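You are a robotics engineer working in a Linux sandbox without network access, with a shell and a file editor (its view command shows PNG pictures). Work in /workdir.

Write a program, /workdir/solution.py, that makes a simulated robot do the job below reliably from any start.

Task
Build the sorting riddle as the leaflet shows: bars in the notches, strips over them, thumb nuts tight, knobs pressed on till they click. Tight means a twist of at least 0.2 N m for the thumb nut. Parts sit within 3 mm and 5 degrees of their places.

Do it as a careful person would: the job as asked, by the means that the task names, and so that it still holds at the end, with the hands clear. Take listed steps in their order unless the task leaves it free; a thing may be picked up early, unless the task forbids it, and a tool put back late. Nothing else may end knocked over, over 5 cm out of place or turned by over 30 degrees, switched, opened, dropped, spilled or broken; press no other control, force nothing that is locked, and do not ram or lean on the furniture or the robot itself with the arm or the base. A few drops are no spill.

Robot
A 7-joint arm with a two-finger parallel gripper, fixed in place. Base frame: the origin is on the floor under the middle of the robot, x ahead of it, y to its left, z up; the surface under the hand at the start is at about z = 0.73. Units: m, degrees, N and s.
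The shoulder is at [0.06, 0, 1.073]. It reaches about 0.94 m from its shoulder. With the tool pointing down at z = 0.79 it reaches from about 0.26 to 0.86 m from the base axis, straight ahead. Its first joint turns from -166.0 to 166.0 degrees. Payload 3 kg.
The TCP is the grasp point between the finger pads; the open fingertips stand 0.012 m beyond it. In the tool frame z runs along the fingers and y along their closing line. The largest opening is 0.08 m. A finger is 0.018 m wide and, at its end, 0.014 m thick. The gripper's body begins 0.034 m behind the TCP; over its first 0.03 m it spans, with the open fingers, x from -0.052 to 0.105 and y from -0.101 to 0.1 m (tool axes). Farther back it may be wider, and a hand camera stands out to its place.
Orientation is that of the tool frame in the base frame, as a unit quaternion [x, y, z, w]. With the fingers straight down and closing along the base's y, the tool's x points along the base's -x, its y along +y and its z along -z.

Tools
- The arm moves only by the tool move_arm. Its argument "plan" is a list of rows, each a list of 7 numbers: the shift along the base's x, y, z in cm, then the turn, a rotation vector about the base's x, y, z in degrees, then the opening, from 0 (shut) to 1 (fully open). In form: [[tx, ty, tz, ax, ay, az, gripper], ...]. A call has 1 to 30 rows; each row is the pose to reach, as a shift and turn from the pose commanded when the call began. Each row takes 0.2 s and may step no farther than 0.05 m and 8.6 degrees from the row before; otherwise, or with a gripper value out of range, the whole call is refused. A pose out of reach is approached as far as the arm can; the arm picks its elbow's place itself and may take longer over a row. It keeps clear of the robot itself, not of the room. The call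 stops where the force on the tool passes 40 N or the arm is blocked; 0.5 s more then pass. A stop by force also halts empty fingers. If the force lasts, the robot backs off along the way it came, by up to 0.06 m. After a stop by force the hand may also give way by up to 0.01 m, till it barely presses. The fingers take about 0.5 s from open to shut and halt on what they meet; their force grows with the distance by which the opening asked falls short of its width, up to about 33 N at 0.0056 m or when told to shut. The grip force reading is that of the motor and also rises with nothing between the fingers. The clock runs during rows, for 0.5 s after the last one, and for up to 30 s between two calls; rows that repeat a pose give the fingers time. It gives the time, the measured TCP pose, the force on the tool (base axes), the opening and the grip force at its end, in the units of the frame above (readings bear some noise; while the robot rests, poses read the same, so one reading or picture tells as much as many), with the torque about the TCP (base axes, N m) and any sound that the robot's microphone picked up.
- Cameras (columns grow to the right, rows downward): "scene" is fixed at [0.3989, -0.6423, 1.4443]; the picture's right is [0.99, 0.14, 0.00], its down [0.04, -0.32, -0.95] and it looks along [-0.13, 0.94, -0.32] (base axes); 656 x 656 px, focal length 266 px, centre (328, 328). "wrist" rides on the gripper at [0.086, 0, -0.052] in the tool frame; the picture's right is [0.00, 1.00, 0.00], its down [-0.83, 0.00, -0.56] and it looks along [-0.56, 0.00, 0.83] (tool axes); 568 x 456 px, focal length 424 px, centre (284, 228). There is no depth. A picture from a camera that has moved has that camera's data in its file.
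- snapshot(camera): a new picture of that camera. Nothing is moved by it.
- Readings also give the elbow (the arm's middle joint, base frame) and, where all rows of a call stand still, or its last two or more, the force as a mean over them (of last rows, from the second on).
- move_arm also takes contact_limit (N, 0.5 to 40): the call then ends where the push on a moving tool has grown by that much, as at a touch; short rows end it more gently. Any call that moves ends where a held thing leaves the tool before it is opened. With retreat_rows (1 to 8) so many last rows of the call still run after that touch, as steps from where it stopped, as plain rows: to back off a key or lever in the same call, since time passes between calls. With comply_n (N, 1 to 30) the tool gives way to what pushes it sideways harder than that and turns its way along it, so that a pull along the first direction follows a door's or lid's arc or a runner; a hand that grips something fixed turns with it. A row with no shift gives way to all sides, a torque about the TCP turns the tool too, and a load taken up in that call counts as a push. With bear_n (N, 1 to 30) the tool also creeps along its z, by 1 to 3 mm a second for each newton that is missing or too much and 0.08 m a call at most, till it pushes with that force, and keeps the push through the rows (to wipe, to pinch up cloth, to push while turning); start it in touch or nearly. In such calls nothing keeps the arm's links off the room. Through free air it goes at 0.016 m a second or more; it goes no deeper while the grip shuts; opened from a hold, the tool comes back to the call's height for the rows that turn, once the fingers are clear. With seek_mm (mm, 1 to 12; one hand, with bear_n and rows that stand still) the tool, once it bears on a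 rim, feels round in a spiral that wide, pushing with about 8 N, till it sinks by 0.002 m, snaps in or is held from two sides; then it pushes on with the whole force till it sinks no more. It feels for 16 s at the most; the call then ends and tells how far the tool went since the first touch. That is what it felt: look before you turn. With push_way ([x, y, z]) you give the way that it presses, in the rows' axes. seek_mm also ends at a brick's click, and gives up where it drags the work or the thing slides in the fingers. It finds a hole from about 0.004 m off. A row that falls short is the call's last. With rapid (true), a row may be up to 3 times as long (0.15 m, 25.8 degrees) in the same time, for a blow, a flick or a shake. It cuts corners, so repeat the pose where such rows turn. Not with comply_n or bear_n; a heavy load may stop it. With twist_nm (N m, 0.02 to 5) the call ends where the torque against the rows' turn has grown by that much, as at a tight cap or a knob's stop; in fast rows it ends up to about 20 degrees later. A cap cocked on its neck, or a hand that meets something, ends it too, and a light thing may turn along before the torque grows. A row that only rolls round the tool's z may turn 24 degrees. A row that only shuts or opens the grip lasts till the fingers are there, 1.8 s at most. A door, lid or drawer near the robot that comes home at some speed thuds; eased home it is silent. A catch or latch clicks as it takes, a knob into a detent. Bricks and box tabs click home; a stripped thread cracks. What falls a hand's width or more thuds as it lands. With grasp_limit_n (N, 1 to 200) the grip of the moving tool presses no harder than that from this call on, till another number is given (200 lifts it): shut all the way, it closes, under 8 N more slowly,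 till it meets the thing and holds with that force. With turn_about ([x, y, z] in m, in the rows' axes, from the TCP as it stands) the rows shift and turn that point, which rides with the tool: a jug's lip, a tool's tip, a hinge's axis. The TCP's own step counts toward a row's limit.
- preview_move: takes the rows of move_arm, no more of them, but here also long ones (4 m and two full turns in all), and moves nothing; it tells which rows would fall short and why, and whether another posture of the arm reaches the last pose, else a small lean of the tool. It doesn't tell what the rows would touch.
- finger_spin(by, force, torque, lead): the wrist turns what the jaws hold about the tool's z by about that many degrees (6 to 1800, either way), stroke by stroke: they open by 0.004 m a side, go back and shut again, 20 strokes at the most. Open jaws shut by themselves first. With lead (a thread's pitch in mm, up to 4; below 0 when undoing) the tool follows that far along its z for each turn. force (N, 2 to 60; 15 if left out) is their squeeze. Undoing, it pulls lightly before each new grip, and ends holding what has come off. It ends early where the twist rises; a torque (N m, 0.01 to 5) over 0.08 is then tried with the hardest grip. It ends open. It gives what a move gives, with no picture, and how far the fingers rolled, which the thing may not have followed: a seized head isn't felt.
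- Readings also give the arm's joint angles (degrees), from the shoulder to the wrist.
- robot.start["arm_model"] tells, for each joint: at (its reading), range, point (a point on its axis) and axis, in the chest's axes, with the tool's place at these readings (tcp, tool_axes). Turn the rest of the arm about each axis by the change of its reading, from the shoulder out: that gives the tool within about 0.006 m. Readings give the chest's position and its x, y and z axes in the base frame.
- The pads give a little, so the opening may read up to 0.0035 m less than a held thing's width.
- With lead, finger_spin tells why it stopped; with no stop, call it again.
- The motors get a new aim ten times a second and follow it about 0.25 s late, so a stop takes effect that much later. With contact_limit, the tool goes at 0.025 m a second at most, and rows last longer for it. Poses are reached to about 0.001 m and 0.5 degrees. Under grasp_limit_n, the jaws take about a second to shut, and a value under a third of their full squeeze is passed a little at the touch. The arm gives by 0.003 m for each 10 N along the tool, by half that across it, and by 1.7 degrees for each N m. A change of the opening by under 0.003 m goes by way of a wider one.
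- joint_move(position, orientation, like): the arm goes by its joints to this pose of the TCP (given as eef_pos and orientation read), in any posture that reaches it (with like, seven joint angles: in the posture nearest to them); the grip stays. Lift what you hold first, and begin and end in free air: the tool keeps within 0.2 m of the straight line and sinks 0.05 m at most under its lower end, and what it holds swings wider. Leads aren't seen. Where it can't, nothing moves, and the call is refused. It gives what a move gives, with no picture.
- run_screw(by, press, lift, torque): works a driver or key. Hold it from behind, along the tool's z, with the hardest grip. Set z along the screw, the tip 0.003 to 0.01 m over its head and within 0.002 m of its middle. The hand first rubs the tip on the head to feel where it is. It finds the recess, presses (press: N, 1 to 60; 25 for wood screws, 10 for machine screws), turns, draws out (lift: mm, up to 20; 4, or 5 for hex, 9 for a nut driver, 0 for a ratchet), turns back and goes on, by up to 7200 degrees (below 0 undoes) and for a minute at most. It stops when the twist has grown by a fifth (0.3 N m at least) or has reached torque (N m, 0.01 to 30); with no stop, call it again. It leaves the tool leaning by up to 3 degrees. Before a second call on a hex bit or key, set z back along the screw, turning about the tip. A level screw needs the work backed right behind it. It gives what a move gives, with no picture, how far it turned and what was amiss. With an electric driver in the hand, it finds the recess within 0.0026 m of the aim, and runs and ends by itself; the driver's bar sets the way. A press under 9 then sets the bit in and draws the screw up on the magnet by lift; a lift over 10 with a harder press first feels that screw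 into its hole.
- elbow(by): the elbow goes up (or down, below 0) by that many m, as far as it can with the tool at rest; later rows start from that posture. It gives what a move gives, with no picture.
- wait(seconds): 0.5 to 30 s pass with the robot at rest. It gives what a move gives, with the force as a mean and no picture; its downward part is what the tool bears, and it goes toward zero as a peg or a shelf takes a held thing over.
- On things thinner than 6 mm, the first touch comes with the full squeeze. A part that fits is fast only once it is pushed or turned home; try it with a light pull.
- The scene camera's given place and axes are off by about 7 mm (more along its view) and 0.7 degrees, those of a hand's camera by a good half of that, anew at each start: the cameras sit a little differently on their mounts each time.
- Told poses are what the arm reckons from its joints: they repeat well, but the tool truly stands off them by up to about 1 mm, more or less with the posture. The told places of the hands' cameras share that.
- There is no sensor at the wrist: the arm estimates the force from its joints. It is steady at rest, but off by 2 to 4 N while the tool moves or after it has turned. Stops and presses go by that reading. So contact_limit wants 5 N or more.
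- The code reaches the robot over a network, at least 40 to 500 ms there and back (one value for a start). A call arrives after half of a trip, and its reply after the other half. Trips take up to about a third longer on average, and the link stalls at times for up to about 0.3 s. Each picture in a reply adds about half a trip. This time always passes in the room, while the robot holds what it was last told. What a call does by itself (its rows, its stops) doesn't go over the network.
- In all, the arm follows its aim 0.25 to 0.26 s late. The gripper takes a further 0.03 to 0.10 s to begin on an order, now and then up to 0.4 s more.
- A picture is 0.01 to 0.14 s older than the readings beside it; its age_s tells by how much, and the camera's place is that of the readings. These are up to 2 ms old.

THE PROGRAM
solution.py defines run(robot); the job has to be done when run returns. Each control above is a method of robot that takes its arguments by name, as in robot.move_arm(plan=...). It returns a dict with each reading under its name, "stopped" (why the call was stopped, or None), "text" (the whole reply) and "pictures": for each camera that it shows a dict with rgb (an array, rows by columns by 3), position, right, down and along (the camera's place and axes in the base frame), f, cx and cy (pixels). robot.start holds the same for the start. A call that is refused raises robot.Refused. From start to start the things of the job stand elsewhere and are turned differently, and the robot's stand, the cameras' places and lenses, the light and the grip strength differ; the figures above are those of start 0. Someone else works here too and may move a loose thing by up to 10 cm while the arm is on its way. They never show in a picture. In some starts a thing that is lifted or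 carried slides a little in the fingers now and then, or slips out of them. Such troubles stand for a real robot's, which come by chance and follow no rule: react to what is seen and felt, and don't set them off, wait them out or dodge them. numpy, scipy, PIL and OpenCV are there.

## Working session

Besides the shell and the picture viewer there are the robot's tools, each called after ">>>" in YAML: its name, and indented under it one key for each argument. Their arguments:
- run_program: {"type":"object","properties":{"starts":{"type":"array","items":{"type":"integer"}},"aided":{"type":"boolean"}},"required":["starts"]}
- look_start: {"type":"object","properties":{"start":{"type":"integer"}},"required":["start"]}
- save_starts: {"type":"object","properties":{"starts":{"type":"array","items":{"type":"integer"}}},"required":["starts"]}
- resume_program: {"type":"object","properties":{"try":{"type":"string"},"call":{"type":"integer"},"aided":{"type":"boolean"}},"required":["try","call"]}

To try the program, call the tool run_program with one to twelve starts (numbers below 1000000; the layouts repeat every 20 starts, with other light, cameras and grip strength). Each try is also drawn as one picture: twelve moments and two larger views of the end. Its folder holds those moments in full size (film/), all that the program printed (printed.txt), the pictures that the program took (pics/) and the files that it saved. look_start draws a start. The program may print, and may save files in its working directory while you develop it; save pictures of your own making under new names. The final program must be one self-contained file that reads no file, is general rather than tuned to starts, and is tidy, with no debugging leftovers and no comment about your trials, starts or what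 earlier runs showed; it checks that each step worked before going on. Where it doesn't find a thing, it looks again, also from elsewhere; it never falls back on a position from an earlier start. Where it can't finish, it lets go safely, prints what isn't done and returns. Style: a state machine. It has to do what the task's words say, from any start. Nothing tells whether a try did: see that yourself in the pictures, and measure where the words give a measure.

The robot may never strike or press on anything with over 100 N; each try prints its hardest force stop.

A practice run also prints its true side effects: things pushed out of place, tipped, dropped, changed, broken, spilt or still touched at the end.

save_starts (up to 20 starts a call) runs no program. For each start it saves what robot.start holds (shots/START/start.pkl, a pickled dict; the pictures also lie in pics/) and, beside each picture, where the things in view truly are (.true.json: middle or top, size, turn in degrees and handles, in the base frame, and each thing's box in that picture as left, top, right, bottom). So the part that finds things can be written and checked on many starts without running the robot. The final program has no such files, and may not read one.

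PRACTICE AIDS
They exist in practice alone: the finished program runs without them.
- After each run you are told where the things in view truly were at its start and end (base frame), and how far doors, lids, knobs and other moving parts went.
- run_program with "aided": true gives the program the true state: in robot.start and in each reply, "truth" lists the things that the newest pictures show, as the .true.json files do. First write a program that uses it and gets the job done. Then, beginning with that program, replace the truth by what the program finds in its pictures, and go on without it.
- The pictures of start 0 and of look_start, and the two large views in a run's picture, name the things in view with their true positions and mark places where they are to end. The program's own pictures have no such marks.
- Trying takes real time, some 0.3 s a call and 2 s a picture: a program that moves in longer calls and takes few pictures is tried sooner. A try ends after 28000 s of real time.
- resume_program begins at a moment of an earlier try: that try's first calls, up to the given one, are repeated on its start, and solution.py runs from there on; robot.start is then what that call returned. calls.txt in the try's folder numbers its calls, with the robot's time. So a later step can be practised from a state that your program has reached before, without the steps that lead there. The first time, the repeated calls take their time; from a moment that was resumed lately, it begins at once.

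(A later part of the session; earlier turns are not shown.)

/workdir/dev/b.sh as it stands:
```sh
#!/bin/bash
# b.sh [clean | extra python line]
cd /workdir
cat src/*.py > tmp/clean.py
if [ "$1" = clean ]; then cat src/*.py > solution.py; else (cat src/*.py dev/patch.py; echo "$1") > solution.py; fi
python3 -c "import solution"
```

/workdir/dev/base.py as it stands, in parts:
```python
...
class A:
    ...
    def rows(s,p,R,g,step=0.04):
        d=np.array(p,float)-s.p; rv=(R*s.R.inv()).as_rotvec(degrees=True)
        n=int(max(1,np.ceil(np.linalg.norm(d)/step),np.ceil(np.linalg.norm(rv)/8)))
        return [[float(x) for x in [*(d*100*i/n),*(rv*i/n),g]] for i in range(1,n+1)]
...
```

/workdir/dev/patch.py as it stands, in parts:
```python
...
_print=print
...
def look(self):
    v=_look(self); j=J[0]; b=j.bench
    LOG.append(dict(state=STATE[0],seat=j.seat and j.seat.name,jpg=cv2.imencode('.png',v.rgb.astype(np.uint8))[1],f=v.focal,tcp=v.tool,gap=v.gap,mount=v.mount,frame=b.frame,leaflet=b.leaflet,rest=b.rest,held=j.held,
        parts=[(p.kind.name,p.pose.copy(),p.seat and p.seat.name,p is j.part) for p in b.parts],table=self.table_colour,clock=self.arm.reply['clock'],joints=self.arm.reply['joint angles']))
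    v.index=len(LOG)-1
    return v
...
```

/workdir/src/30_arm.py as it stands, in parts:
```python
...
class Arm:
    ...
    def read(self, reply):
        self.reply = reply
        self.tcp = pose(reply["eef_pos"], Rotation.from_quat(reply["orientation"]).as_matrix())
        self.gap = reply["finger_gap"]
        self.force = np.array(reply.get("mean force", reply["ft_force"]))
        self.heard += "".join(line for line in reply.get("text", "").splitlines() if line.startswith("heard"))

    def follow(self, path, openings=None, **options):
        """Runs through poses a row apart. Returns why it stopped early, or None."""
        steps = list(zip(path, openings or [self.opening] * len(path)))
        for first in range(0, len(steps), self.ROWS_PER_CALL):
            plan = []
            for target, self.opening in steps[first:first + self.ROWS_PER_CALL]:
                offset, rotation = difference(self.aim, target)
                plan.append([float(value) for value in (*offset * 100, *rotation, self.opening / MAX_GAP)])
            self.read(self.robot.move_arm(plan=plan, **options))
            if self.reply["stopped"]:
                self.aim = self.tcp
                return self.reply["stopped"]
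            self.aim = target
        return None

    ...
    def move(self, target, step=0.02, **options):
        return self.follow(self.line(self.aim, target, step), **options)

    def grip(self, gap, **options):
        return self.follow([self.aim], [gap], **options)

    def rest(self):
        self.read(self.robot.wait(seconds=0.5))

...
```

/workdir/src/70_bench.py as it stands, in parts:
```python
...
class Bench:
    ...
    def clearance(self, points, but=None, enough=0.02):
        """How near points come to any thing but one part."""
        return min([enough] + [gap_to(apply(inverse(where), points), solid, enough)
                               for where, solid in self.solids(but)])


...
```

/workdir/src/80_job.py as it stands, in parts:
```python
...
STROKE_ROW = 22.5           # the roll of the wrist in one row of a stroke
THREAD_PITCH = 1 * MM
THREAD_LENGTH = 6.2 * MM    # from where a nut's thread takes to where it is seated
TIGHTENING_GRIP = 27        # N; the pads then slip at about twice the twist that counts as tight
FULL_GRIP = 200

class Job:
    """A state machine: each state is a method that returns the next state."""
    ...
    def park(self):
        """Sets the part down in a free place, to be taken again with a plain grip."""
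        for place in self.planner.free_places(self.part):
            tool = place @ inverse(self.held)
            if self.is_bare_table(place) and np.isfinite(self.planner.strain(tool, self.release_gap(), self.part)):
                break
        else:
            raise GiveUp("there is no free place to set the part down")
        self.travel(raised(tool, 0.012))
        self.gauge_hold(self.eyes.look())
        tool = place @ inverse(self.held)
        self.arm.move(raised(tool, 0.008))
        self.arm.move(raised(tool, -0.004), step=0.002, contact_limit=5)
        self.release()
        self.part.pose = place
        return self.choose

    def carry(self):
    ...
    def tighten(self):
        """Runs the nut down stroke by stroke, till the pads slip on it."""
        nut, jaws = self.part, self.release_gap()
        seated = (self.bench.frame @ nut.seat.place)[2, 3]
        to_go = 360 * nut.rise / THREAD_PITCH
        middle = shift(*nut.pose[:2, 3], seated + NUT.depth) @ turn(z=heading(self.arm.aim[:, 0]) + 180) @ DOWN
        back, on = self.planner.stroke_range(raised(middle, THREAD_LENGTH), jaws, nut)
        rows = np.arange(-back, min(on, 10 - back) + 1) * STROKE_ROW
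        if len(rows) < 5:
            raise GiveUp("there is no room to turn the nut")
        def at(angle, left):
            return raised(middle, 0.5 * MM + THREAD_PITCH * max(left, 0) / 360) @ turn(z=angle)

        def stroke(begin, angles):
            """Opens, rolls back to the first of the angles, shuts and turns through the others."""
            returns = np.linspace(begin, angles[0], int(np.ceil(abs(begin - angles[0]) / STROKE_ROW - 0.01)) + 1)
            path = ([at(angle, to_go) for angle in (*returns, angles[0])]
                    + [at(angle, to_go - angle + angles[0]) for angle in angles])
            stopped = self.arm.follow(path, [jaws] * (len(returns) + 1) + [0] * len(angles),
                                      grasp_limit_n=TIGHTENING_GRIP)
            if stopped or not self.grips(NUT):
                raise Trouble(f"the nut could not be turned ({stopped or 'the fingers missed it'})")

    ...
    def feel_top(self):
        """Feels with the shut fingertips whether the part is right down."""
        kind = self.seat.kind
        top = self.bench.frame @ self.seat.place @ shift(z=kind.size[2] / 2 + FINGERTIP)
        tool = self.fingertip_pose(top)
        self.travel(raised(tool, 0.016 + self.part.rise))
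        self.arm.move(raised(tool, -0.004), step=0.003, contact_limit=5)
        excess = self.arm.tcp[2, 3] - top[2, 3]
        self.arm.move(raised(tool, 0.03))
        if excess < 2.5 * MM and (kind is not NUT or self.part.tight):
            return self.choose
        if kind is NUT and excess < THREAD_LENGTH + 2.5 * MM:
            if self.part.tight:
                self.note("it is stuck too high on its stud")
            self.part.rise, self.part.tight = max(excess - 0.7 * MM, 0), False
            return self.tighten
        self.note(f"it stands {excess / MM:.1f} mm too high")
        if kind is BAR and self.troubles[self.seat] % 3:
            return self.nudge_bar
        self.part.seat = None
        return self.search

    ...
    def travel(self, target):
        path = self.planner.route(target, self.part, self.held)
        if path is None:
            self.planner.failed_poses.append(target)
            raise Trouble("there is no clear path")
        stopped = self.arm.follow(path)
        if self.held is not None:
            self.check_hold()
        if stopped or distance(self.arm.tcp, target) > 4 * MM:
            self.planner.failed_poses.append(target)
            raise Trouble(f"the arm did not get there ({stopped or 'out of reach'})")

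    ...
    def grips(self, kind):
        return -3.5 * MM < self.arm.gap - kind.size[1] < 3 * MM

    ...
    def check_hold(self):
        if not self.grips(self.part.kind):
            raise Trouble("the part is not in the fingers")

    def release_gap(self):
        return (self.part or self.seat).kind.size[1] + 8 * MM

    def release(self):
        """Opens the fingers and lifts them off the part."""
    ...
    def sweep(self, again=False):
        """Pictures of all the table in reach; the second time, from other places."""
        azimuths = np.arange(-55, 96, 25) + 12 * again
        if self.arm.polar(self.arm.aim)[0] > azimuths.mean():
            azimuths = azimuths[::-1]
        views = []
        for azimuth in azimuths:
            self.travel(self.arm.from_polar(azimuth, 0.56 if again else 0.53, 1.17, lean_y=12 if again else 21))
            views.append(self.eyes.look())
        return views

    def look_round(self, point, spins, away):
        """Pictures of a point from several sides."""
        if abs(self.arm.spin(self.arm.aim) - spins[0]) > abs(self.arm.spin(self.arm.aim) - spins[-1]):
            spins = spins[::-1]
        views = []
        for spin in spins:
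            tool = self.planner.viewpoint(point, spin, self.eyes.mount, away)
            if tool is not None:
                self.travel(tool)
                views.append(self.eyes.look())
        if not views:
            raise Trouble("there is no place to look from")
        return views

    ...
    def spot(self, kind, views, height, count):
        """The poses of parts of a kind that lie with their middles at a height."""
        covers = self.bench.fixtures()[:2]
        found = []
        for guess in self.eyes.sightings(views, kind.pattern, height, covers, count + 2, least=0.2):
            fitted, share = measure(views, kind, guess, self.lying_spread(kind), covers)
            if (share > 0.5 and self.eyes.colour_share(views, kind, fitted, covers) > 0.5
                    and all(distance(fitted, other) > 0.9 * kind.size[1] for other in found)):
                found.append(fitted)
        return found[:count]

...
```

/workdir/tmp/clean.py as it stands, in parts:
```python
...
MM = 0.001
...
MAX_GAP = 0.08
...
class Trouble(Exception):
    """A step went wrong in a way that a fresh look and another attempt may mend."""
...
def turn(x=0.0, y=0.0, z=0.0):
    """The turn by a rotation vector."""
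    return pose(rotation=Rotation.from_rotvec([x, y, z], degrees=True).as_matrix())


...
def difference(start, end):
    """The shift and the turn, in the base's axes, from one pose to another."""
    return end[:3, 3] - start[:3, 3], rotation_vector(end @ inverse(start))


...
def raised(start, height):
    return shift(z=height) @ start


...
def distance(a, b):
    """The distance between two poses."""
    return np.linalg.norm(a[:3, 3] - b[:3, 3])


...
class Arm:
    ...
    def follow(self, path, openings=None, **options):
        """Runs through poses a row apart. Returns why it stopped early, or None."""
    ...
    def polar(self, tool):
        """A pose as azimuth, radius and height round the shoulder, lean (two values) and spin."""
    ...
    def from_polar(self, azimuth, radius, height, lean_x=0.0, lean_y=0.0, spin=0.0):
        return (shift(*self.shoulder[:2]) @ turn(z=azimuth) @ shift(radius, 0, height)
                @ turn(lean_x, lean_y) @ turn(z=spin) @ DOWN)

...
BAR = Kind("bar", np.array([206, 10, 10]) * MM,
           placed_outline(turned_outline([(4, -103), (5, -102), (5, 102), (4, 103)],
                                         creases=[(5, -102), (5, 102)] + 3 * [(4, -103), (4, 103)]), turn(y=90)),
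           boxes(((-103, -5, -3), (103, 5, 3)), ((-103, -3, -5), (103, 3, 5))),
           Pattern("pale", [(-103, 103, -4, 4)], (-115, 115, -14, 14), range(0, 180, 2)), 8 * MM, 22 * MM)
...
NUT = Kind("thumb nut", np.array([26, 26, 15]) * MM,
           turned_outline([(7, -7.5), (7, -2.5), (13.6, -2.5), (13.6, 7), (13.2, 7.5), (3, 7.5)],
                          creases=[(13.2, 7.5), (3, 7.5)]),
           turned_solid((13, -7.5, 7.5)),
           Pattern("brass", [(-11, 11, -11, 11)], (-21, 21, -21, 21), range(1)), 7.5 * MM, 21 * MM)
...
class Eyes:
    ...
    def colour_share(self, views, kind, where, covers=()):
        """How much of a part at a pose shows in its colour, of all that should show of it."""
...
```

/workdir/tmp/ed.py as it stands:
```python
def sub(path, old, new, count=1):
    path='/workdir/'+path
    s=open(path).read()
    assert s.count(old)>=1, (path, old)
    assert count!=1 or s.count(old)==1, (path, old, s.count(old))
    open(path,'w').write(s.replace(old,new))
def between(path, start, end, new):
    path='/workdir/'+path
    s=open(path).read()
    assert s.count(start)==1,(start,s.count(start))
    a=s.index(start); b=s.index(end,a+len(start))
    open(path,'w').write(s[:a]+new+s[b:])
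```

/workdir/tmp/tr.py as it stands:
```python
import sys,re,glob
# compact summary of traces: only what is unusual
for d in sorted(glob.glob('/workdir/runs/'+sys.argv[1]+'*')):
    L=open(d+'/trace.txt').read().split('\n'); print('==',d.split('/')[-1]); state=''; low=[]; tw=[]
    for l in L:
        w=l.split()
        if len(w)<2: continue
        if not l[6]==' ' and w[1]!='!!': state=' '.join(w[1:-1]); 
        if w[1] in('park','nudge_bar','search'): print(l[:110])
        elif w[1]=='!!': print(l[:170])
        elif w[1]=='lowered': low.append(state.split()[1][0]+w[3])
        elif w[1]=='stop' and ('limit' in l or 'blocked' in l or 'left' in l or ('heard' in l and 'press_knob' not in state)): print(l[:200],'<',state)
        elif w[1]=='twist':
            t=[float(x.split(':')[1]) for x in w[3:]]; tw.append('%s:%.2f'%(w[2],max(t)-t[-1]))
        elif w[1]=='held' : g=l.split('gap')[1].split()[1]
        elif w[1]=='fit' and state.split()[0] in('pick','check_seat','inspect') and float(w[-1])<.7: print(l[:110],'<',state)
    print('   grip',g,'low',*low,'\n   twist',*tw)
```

```bash
cd /workdir/tmp && cat > e1.py <<'E'
from ed import *
sub('src/30_arm.py','''            if self.reply["stopped"]:
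                self.aim = self.tcp
                return self.reply["stopped"]
''','''            if stopped := self.reply["stopped"]:
                if "contact_limit" not in options:
                    self.rest()
                self.aim = self.tcp
                return stopped
''')
sub('src/80_job.py','''        if self.held is not None:
            self.check_hold()
        if stopped or distance(self.arm.tcp, target) > 4 * MM:
''','''        if not stopped and distance(self.arm.tcp, target) > 2 * MM:
            self.arm.rest()
            self.arm.aim = self.arm.tcp
            stopped = self.arm.move(target)
        if self.held is not None:
            self.check_hold()
        if stopped or distance(self.arm.tcp, target) > 4 * MM:
''')
E
python3 e1.py; cd ..; cat > dev/exp_twist.py <<'E'
_t=Job.tighten
def exp(self):
    r=_t(self); a=self.arm; nut=self.part
    base=raised(a.aim,-0.035); jaws=self.release_gap()
    def trial(name,grip,thr,step,way=1,n=45):
        a.grip(jaws); a.move(base@turn(z=-n if way>0 else 0))
        if grip: a.grip(0,grasp_limit_n=grip)
        a.rest(); t0=a.reply['wrist_torque'][2]; s0=a.tcp; g0=a.gap; st=a.aim
        plan=[[0,0,0,0,0,-way*float(x),a.opening/MAX_GAP] for x in np.arange(step,n+.1,step)]
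        a.read(a.robot.move_arm(plan=plan,twist_nm=thr))
        stop=a.reply['stopped']; a.aim=a.tcp if stop else st@turn(z=way*n)
        _print(name,'grip',grip,'thr',thr,'step',step,'->',(stop or 'none')[:60],'turned %.1f'%-difference(s0,a.tcp)[1][2],'tq %.2f %.2f'%(t0,a.reply['wrist_torque'][2]),'gap %.1f %.1f'%(g0*1e3,a.gap*1e3),'gf',a.reply['grip_force'])
    a.move(base)
    for thr in (.08,.15,.25): trial('air',0,thr,3)
    trial('air',0,.15,7.5)
    for thr in (.2,.3,.4,.5,.65): trial('nut',27,thr,3)
    for thr in (.3,.5,.7): trial('nut',200,thr,3)
    for thr in (.2,.3,.4,.5): trial('undo',200,thr,3,-1)
    a.grip(jaws); a.move(raised(a.aim,.05))
    return None
Job.tighten=exp
_rs=riddle_seats
riddle_seats=lambda: [s for s in _rs() if s.kind is not BAR]
_ts=Job.take_stock
def ts(self):
    keep=self.seats; self.seats=_rs(); r=_ts(self); self.seats=keep; return r
Job.take_stock=ts
E
dev/b.sh "$(cat dev/exp_twist.py)"
```

```text
(no output)
```

>>> run_program:
  starts: [7,13]

```text
start 7: the program ran to its end; ended at 390 s after 215 calls; force stops 0; side effects: none; picture: runs/028_start7/film.png
truly, at the start (base frame, m): aluminium bar middle [0.241, 0.576, 0.753], turned 0.0 degrees; aluminium bar middle [0.275, 0.583, 0.753], turned 0.0 degrees; aluminium bar middle [0.308, 0.589, 0.753], turned 0.0 degrees; aluminium bar middle [0.341, 0.596, 0.753], turned 0.0 degrees; aluminium bar middle [0.374, 0.603, 0.753], turned 0.0 degrees; aluminium bar middle [0.408, 0.61, 0.753], turned 0.0 degrees; aluminium bar middle [0.441, 0.617, 0.753], turned 0.0 degrees; clamp strip middle [0.66, 0.26, 0.735], turned 43.0 degrees; clamp strip middle [0.749, 0.256, 0.735], turned 43.0 degrees; thumb nut middle [0.442, 0.259, 0.737],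 turned -100.0 degrees; thumb nut middle [0.925, 0.15, 0.737], turned 68.0 degrees; thumb nut middle [0.549, 0.051, 0.737], turned 21.0 degrees; thumb nut middle [0.774, 0.192, 0.737], turned 48.0 degrees; red knob middle [0.875, 0.25, 0.747], turned -150.0 degrees; red knob middle [0.664, 0.111, 0.747], turned 80.0 degrees; riddle frame middle [0.557, 0.388, 0.757], turned -45.0 degrees
truly, at the end (base frame, m): aluminium bar middle [0.241, 0.576, 0.753], turned 0.0 degrees; aluminium bar middle [0.275, 0.583, 0.753], turned 0.0 degrees; aluminium bar middle [0.308, 0.589, 0.753], turned 0.0 degrees; aluminium bar middle [0.341, 0.596, 0.753], turned 0.0 degrees; aluminium bar middle [0.374, 0.603, 0.753], turned 0.0 degrees; aluminium bar middle [0.408, 0.61, 0.753], turned 0.0 degrees; aluminium bar middle [0.441, 0.617, 0.753], turned 0.0 degrees; clamp strip middle [0.629, 0.318, 0.771], turned -135.0 degrees; clamp strip middle [0.486, 0.457, 0.771], turned -134.0 degrees; thumb nut middle [0.442, 0.259, 0.737], turned -100.0 degrees; thumb nut middle [0.925, 0.15, 0.737], turned 68.0 degrees; thumb nut middle [0.426, 0.397, 0.783], turned 39.0 degrees; thumb nut middle [0.774, 0.192, 0.737], turned 48.0 degrees; red knob middle [0.875, 0.25, 0.747], turned -150.0 degrees; red knob middle [0.664, 0.111, 0.747], turned 80.0 degrees; riddle frame middle [0.557, 0.388, 0.757], turned -44.0 degrees
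air grip 0 thr 0.08 step 3 -> none turned 44.7 tq -0.01 -0.21 gap 33.7 33.7 gf 0.0
air grip 0 thr 0.15 step 3 -> none turned 44.7 tq -0.06 0.03 gap 33.7 33.7 gf 0.0
air grip 0 thr 0.25 step 3 -> none turned 44.8 tq 0.09 -0.16 gap 33.7 33.7 gf 0.1
air grip 0 thr 0.15 step 7.5 -> none turned 45.2 tq -0.01 -0.07 gap 33.7 33.7 gf 0.1
nut grip 27 thr 0.2 step 3 -> stopped in row 2: the torque grew by the amount asked; the c turned 0.1 tq 0.05 -0.11 gap 26.7 26.7 gf 26.3
nut grip 27 thr 0.3 step 3 -> stopped in row 14: the torque grew by the amount asked; the  turned 35.6 tq -0.01 0.25 gap 26.7 25.4 gf 26.2
nut grip 27 thr 0.4 step 3 -> stopped in row 14: the torque grew by the amount asked; the  turned 36.7 tq 0.11 0.20 gap 26.7 25.4 gf 26.3
nut grip 27 thr 0.5 step 3 -> none turned 44.5 tq 0.14 0.18 gap 26.7 26.7 gf 25.9
nut grip 27 thr 0.65 step 3 -> none turned 44.9 tq 0.02 0.40 gap 26.7 26.7 gf 25.9
nut grip 200 thr 0.3 step 3 -> stopped in row 14: the torque grew by the amount asked; the  turned 36.8 tq 0.21 0.03 gap 26.7 25.7 gf 25.4
nut grip 200 thr 0.5 step 3 -> stopped in row 15: the torque grew by the amount asked; the  turned 38.2 tq -0.09 0.32 gap 26.4 25.4 gf 25.9
nut grip 200 thr 0.7 step 3 -> none turned 44.7 tq 0.12 0.26 gap 26.4 26.4 gf 26.1
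undo grip 200 thr 0.2 step 3 -> stopped in row 5: the torque grew by the amount asked; the c turned -7.9 tq 0.04 0.00 gap 26.4 25.7 gf 26.0
undo grip 200 thr 0.3 step 3 -> stopped in row 5: the torque grew by the amount asked; the c turned -8.6 tq 0.30 -0.14 gap 26.7 25.7 gf 26.2
undo grip 200 thr 0.4 step 3 -> stopped in row 5: the torque grew by the amount asked; the c turned -9.2 tq 0.08 -0.04 gap 26.7 25.7 gf 25.8
undo grip 200 thr 0.5 step 3 -> stopped in row 5: the torque grew by the amount asked; the c turned -9.4 tq 0.25 -0.10 gap 26.7 25.7 gf 25.7
The riddle is built.
real 388 s

start 13: the program ran to its end; ended at 426 s after 204 calls; force stops 0; side effects: none; picture: runs/028_start13/film.png
truly, at the start (base frame, m): aluminium bar middle [0.483, 0.467, 0.753], turned 0.0 degrees; aluminium bar middle [0.517, 0.472, 0.753], turned 0.0 degrees; aluminium bar middle [0.55, 0.476, 0.753], turned 0.0 degrees; aluminium bar middle [0.584, 0.48, 0.753], turned 0.0 degrees; aluminium bar middle [0.618, 0.485, 0.753], turned 0.0 degrees; aluminium bar middle [0.652, 0.489, 0.753], turned 0.0 degrees; aluminium bar middle [0.685, 0.493, 0.753], turned 0.0 degrees; clamp strip middle [0.592, 0.006, 0.735], turned -175.0 degrees; clamp strip middle [0.754, 0.041, 0.735], turned 83.0 degrees; thumb nut middle [0.621, -0.16, 0.737], turned 62.0 degrees; thumb nut middle [0.567, -0.14, 0.737], turned 61.0 degrees; thumb nut middle [0.424, -0.046, 0.737], turned -69.0 degrees; thumb nut middle [0.837, -0.157, 0.737], turned 32.0 degrees; red knob middle [0.72, -0.226, 0.747], turned 44.0 degrees; red knob middle [0.574, -0.219, 0.747], turned -167.0 degrees
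truly, at the end (base frame, m): aluminium bar middle [0.483, 0.467, 0.753], turned 0.0 degrees; aluminium bar middle [0.517, 0.472, 0.753], turned 0.0 degrees; aluminium bar middle [0.55, 0.476, 0.753], turned 0.0 degrees; aluminium bar middle [0.584, 0.48, 0.753], turned 0.0 degrees; aluminium bar middle [0.618, 0.485, 0.753], turned 0.0 degrees; aluminium bar middle [0.652, 0.489, 0.753], turned 0.0 degrees; aluminium bar middle [0.685, 0.493, 0.753], turned 0.0 degrees; clamp strip middle [0.617, 0.079, 0.771], turned 180.0 degrees; clamp strip middle [0.617, 0.279, 0.771], turned -180.0 degrees; thumb nut middle [0.532, 0.279, 0.783], turned 69.0 degrees; thumb nut middle [0.511, 0.001, 0.737], turned -75.0 degrees; red knob middle [0.574, -0.219, 0.747], turned -167.0 degrees; riddle frame middle [0.617, 0.179, 0.757], turned -90.0 degrees; bar rest middle [0.584, 0.48, 0.741], turned -83.0 degrees; leaflet middle [0.926, 0.255, 0.863], turned -82.0 degrees
thumb nut 1: the part is not where it was
air grip 0 thr 0.08 step 3 -> stopped in row 6: the torque grew by the amount asked; the c turned 13.5 tq 0.17 0.06 gap 33.8 33.8 gf 0.0
air grip 0 thr 0.15 step 3 -> none turned 44.9 tq 0.04 -0.01 gap 33.8 33.8 gf 0.0
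air grip 0 thr 0.25 step 3 -> none turned 45.1 tq -0.02 0.11 gap 33.8 33.8 gf 0.1
air grip 0 thr 0.15 step 7.5 -> none turned 44.9 tq 0.01 0.11 gap 33.8 33.8 gf 0.0
nut grip 27 thr 0.2 step 3 -> stopped in row 2: the torque grew by the amount asked; the c turned -0.0 tq 0.10 0.10 gap 26.9 26.9 gf 24.0
nut grip 27 thr 0.3 step 3 -> stopped in row 14: the torque grew by the amount asked; the  turned 38.1 tq 0.11 0.17 gap 26.9 25.9 gf 23.0
nut grip 27 thr 0.4 step 3 -> none turned 44.7 tq 0.19 0.33 gap 26.9 26.6 gf 26.0
nut grip 27 thr 0.5 step 3 -> none turned 44.7 tq 0.21 0.35 gap 26.6 26.6 gf 26.1
nut grip 27 thr 0.65 step 3 -> none turned 44.5 tq 0.08 0.37 gap 26.6 26.4 gf 26.0
nut grip 200 thr 0.3 step 3 -> stopped in row 5: the torque grew by the amount asked; the c turned 10.9 tq 0.03 0.21 gap 26.4 27.1 gf 39.8
nut grip 200 thr 0.5 step 3 -> stopped in row 15: the torque grew by the amount asked; the  turned 39.9 tq 0.49 0.23 gap 26.2 25.4 gf 39.1
nut grip 200 thr 0.7 step 3 -> none turned 44.2 tq 0.30 0.58 gap 26.2 25.9 gf 40.2
undo grip 200 thr 0.2 step 3 -> stopped in row 4: the torque grew by the amount asked; the c turned -6.0 tq 0.35 0.03 gap 25.9 25.2 gf 39.7
undo grip 200 thr 0.3 step 3 -> stopped in row 5: the torque grew by the amount asked; the c turned -7.4 tq 0.33 -0.02 gap 25.9 25.2 gf 40.4
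undo grip 200 thr 0.4 step 3 -> stopped in row 5: the torque grew by the amount asked; the c turned -7.4 tq 0.36 0.08 gap 25.9 25.4 gf 39.5
undo grip 200 thr 0.5 step 3 -> stopped in row 5: the torque grew by the amount asked; the c turned -9.2 tq 0.24 0.04 gap 26.2 25.2 gf 39.9
The riddle is built.
real 399 s
```

```bash
cd /workdir && grep -l "could not be turned" runs/*/trace.txt; grep -h -B3 -A2 "could not be turned" runs/*/trace.txt | cut -c1-240 | head -30; grep -h "crack" runs/*/trace.txt | head -3
```

```text
runs/022_start5/trace.txt
  693    lowered to 6.0 F [-0.2 -0.7  2.5]
  696 tighten thumb nut 4 t795
  756    stop r 22: the force on the tool passed its limit at 40 N (the readings are from after the stop [] [389.2 433.9 791.5] F [2.2 0.4 2.8] gap 0.0269
  756 !! thumb nut 4: the nut could not be turned (stopped in row 22: the force on the tool passed its limit at 40 N (the readings are from after the stop); the commanded pose is now the measured one)
  756 recover thumb nut 4 t891
  758 search thumb nut 4 t892
```

```bash
cd /workdir/tmp && cat > e2.py <<'E'
from ed import *
J='src/80_job.py'
between(J,'TIGHTENING_GRIP = 27','FULL_GRIP = 200','''RUNNING_GRIP = 27           # N; the pads then slip on a seated nut before they strain anything
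TIGHT_TWIST = 0.28          # N m, with a margin over the 0.2 that count as tight
''')
sub(J,'"""Runs the nut down stroke by stroke, till the pads slip on it."""','"""Runs the nut down stroke by stroke, till it stands up to a measured twist."""')
between(J,'        def stroke(begin, angles):','        self.release()\n        return self.check_seat\n\n    def press_knob','''        def roll(begin, end):
            count = int(np.ceil(abs(begin - end) / STROKE_ROW - 0.01))
            return [at(angle, to_go) for angle in np.linspace(begin, end, count + 1)]

        def check(stopped):
            if stopped or not self.grips(NUT):
                raise Trouble(f"the nut could not be turned ({stopped or 'the fingers missed it'})")

        self.arm.grip(jaws)
        self.arm.move(at(0, to_go), step=0.01)
        angle = 0
        while not nut.tight:
            if to_go < -1500:
                raise Trouble("the nut does not come tight")
            back = roll(angle, rows[0]) + [at(rows[0], to_go)]
            on = [at(row, to_go - row + rows[0]) for row in rows]
            check(self.arm.follow(back + on, [jaws] * len(back) + [0] * len(on), grasp_limit_n=RUNNING_GRIP))
            angle, to_go = rows[-1], to_go - (rows[-1] - rows[0])
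            nut.rise = THREAD_PITCH * max(to_go, 0) / 360
            if to_go < 0:
                back = roll(angle, angle - 66)
                self.arm.follow(back, [jaws] * len(back))
                on = [at(row, 0) for row in angle + np.arange(-66, 1, 3)]
                stopped = self.arm.follow(on, [0] * len(on), grasp_limit_n=FULL_GRIP, twist_nm=TIGHT_TWIST)
                nut.tight = "torque grew" in (stopped or "")
                check(None if nut.tight else stopped)
''')
sub(J,'''        self.arm.move(raised(tool, -0.004), step=0.003, contact_limit=5)
        excess''','''        self.arm.move(raised(tool, -0.004), step=0.002, contact_limit=5)
        excess''')
between(J,'        azimuths = np.arange(-55, 96, 25) + 12 * again','    def look_round','''        azimuths = np.arange(-75, 116, 12.5) if again else np.arange(-55, 96, 12.5)
        if self.arm.polar(self.arm.aim)[0] > azimuths.mean():
            azimuths = azimuths[::-1]
        views = []
        for azimuth, (radius, lean) in zip(azimuths, itertools.cycle(((0.55, 16), (0.5, 28)))):
            self.travel(self.arm.from_polar(azimuth, radius, 1.12 if again else 1.17, lean_y=lean))
            views.append(self.eyes.look())
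        return views

''')
sub(J,'''            if (share > 0.5 and self.eyes.colour_share(views, kind, fitted, covers) > 0.5
''','''            if (share > 0.5 and self.eyes.colour_share(views, kind, fitted, covers) > 0.5
                    and self.bench.clearance(fitted[None, :3, 3]) > 0
''')
E
python3 e2.py; cd ..; sed -i 's/if STATE\[0\] not in(.take_stock.,): say/if STATE[0] not in("take_stock","search"): say/' dev/patch.py; python3 - <<'E'
import re
p='/workdir/tmp/tr.py'; s=open(p).read()
s=s.replace("t=[float(x.split(':')[1]) for x in w[3:]]; tw.append('%s:%.2f'%(w[2],max(t)-t[-1]))","tw.append(w[2])")
s=s.replace("('limit' in l or","('passed its limit' in l or")
open(p,'w').write(s)
E
dev/b.sh "Job.MOST_TROUBLES=4"; grep -n "Feels with" -A12 src/80_job.py | head -20; grep -B3 -A3 "passed its" runs/027_start13/trace.txt | cut -c1-200
```

```text
261:        """Feels with the shut fingertips whether the part is right down."""
262-        kind = self.seat.kind
263-        top = self.bench.frame @ self.seat.place @ shift(z=kind.size[2] / 2 + FINGERTIP)
264-        tool = self.fingertip_pose(top)
265-        self.travel(raised(tool, 0.016 + self.part.rise))
266-        self.arm.move(raised(tool, -0.004), step=0.002, contact_limit=5)
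267-        excess = self.arm.tcp[2, 3] - top[2, 3]
268-        self.arm.move(raised(tool, 0.03))
269-        if excess < 2.5 * MM and (kind is not NUT or self.part.tight):
270-            return self.choose
271-        if kind is NUT and excess < THREAD_LENGTH + 2.5 * MM:
272-            if self.part.tight:
273-                self.note("it is stuck too high on its stud")
  880    frame [-0.3 -0.6 -0.1] 0.1
  880    fit thumb nut v49 n1 [0.3 0.1 0.1] [0. 0. 0.] 0.91
  880 feel_top thumb nut 4 t1017
  888    stop r 7: the force on the tool passed its limit at 40 N (the readings are from after the stop) [] [530.8  81.6 803.4] F [ 0.7 -1.5 -0.3] gap 0.0
  890 pick knob 1 t1023
  895    fit knob v50 n1 [ 0.1 -1.8 -0.8] [-0.  0. -0.] 1.00
  900    held [ 0.7  0.  11.8] [-0.   0.1  0.2] gap 0.0262 40.2 polar [-23.1   0.1   0.1 112.9] stretch 0.482
```

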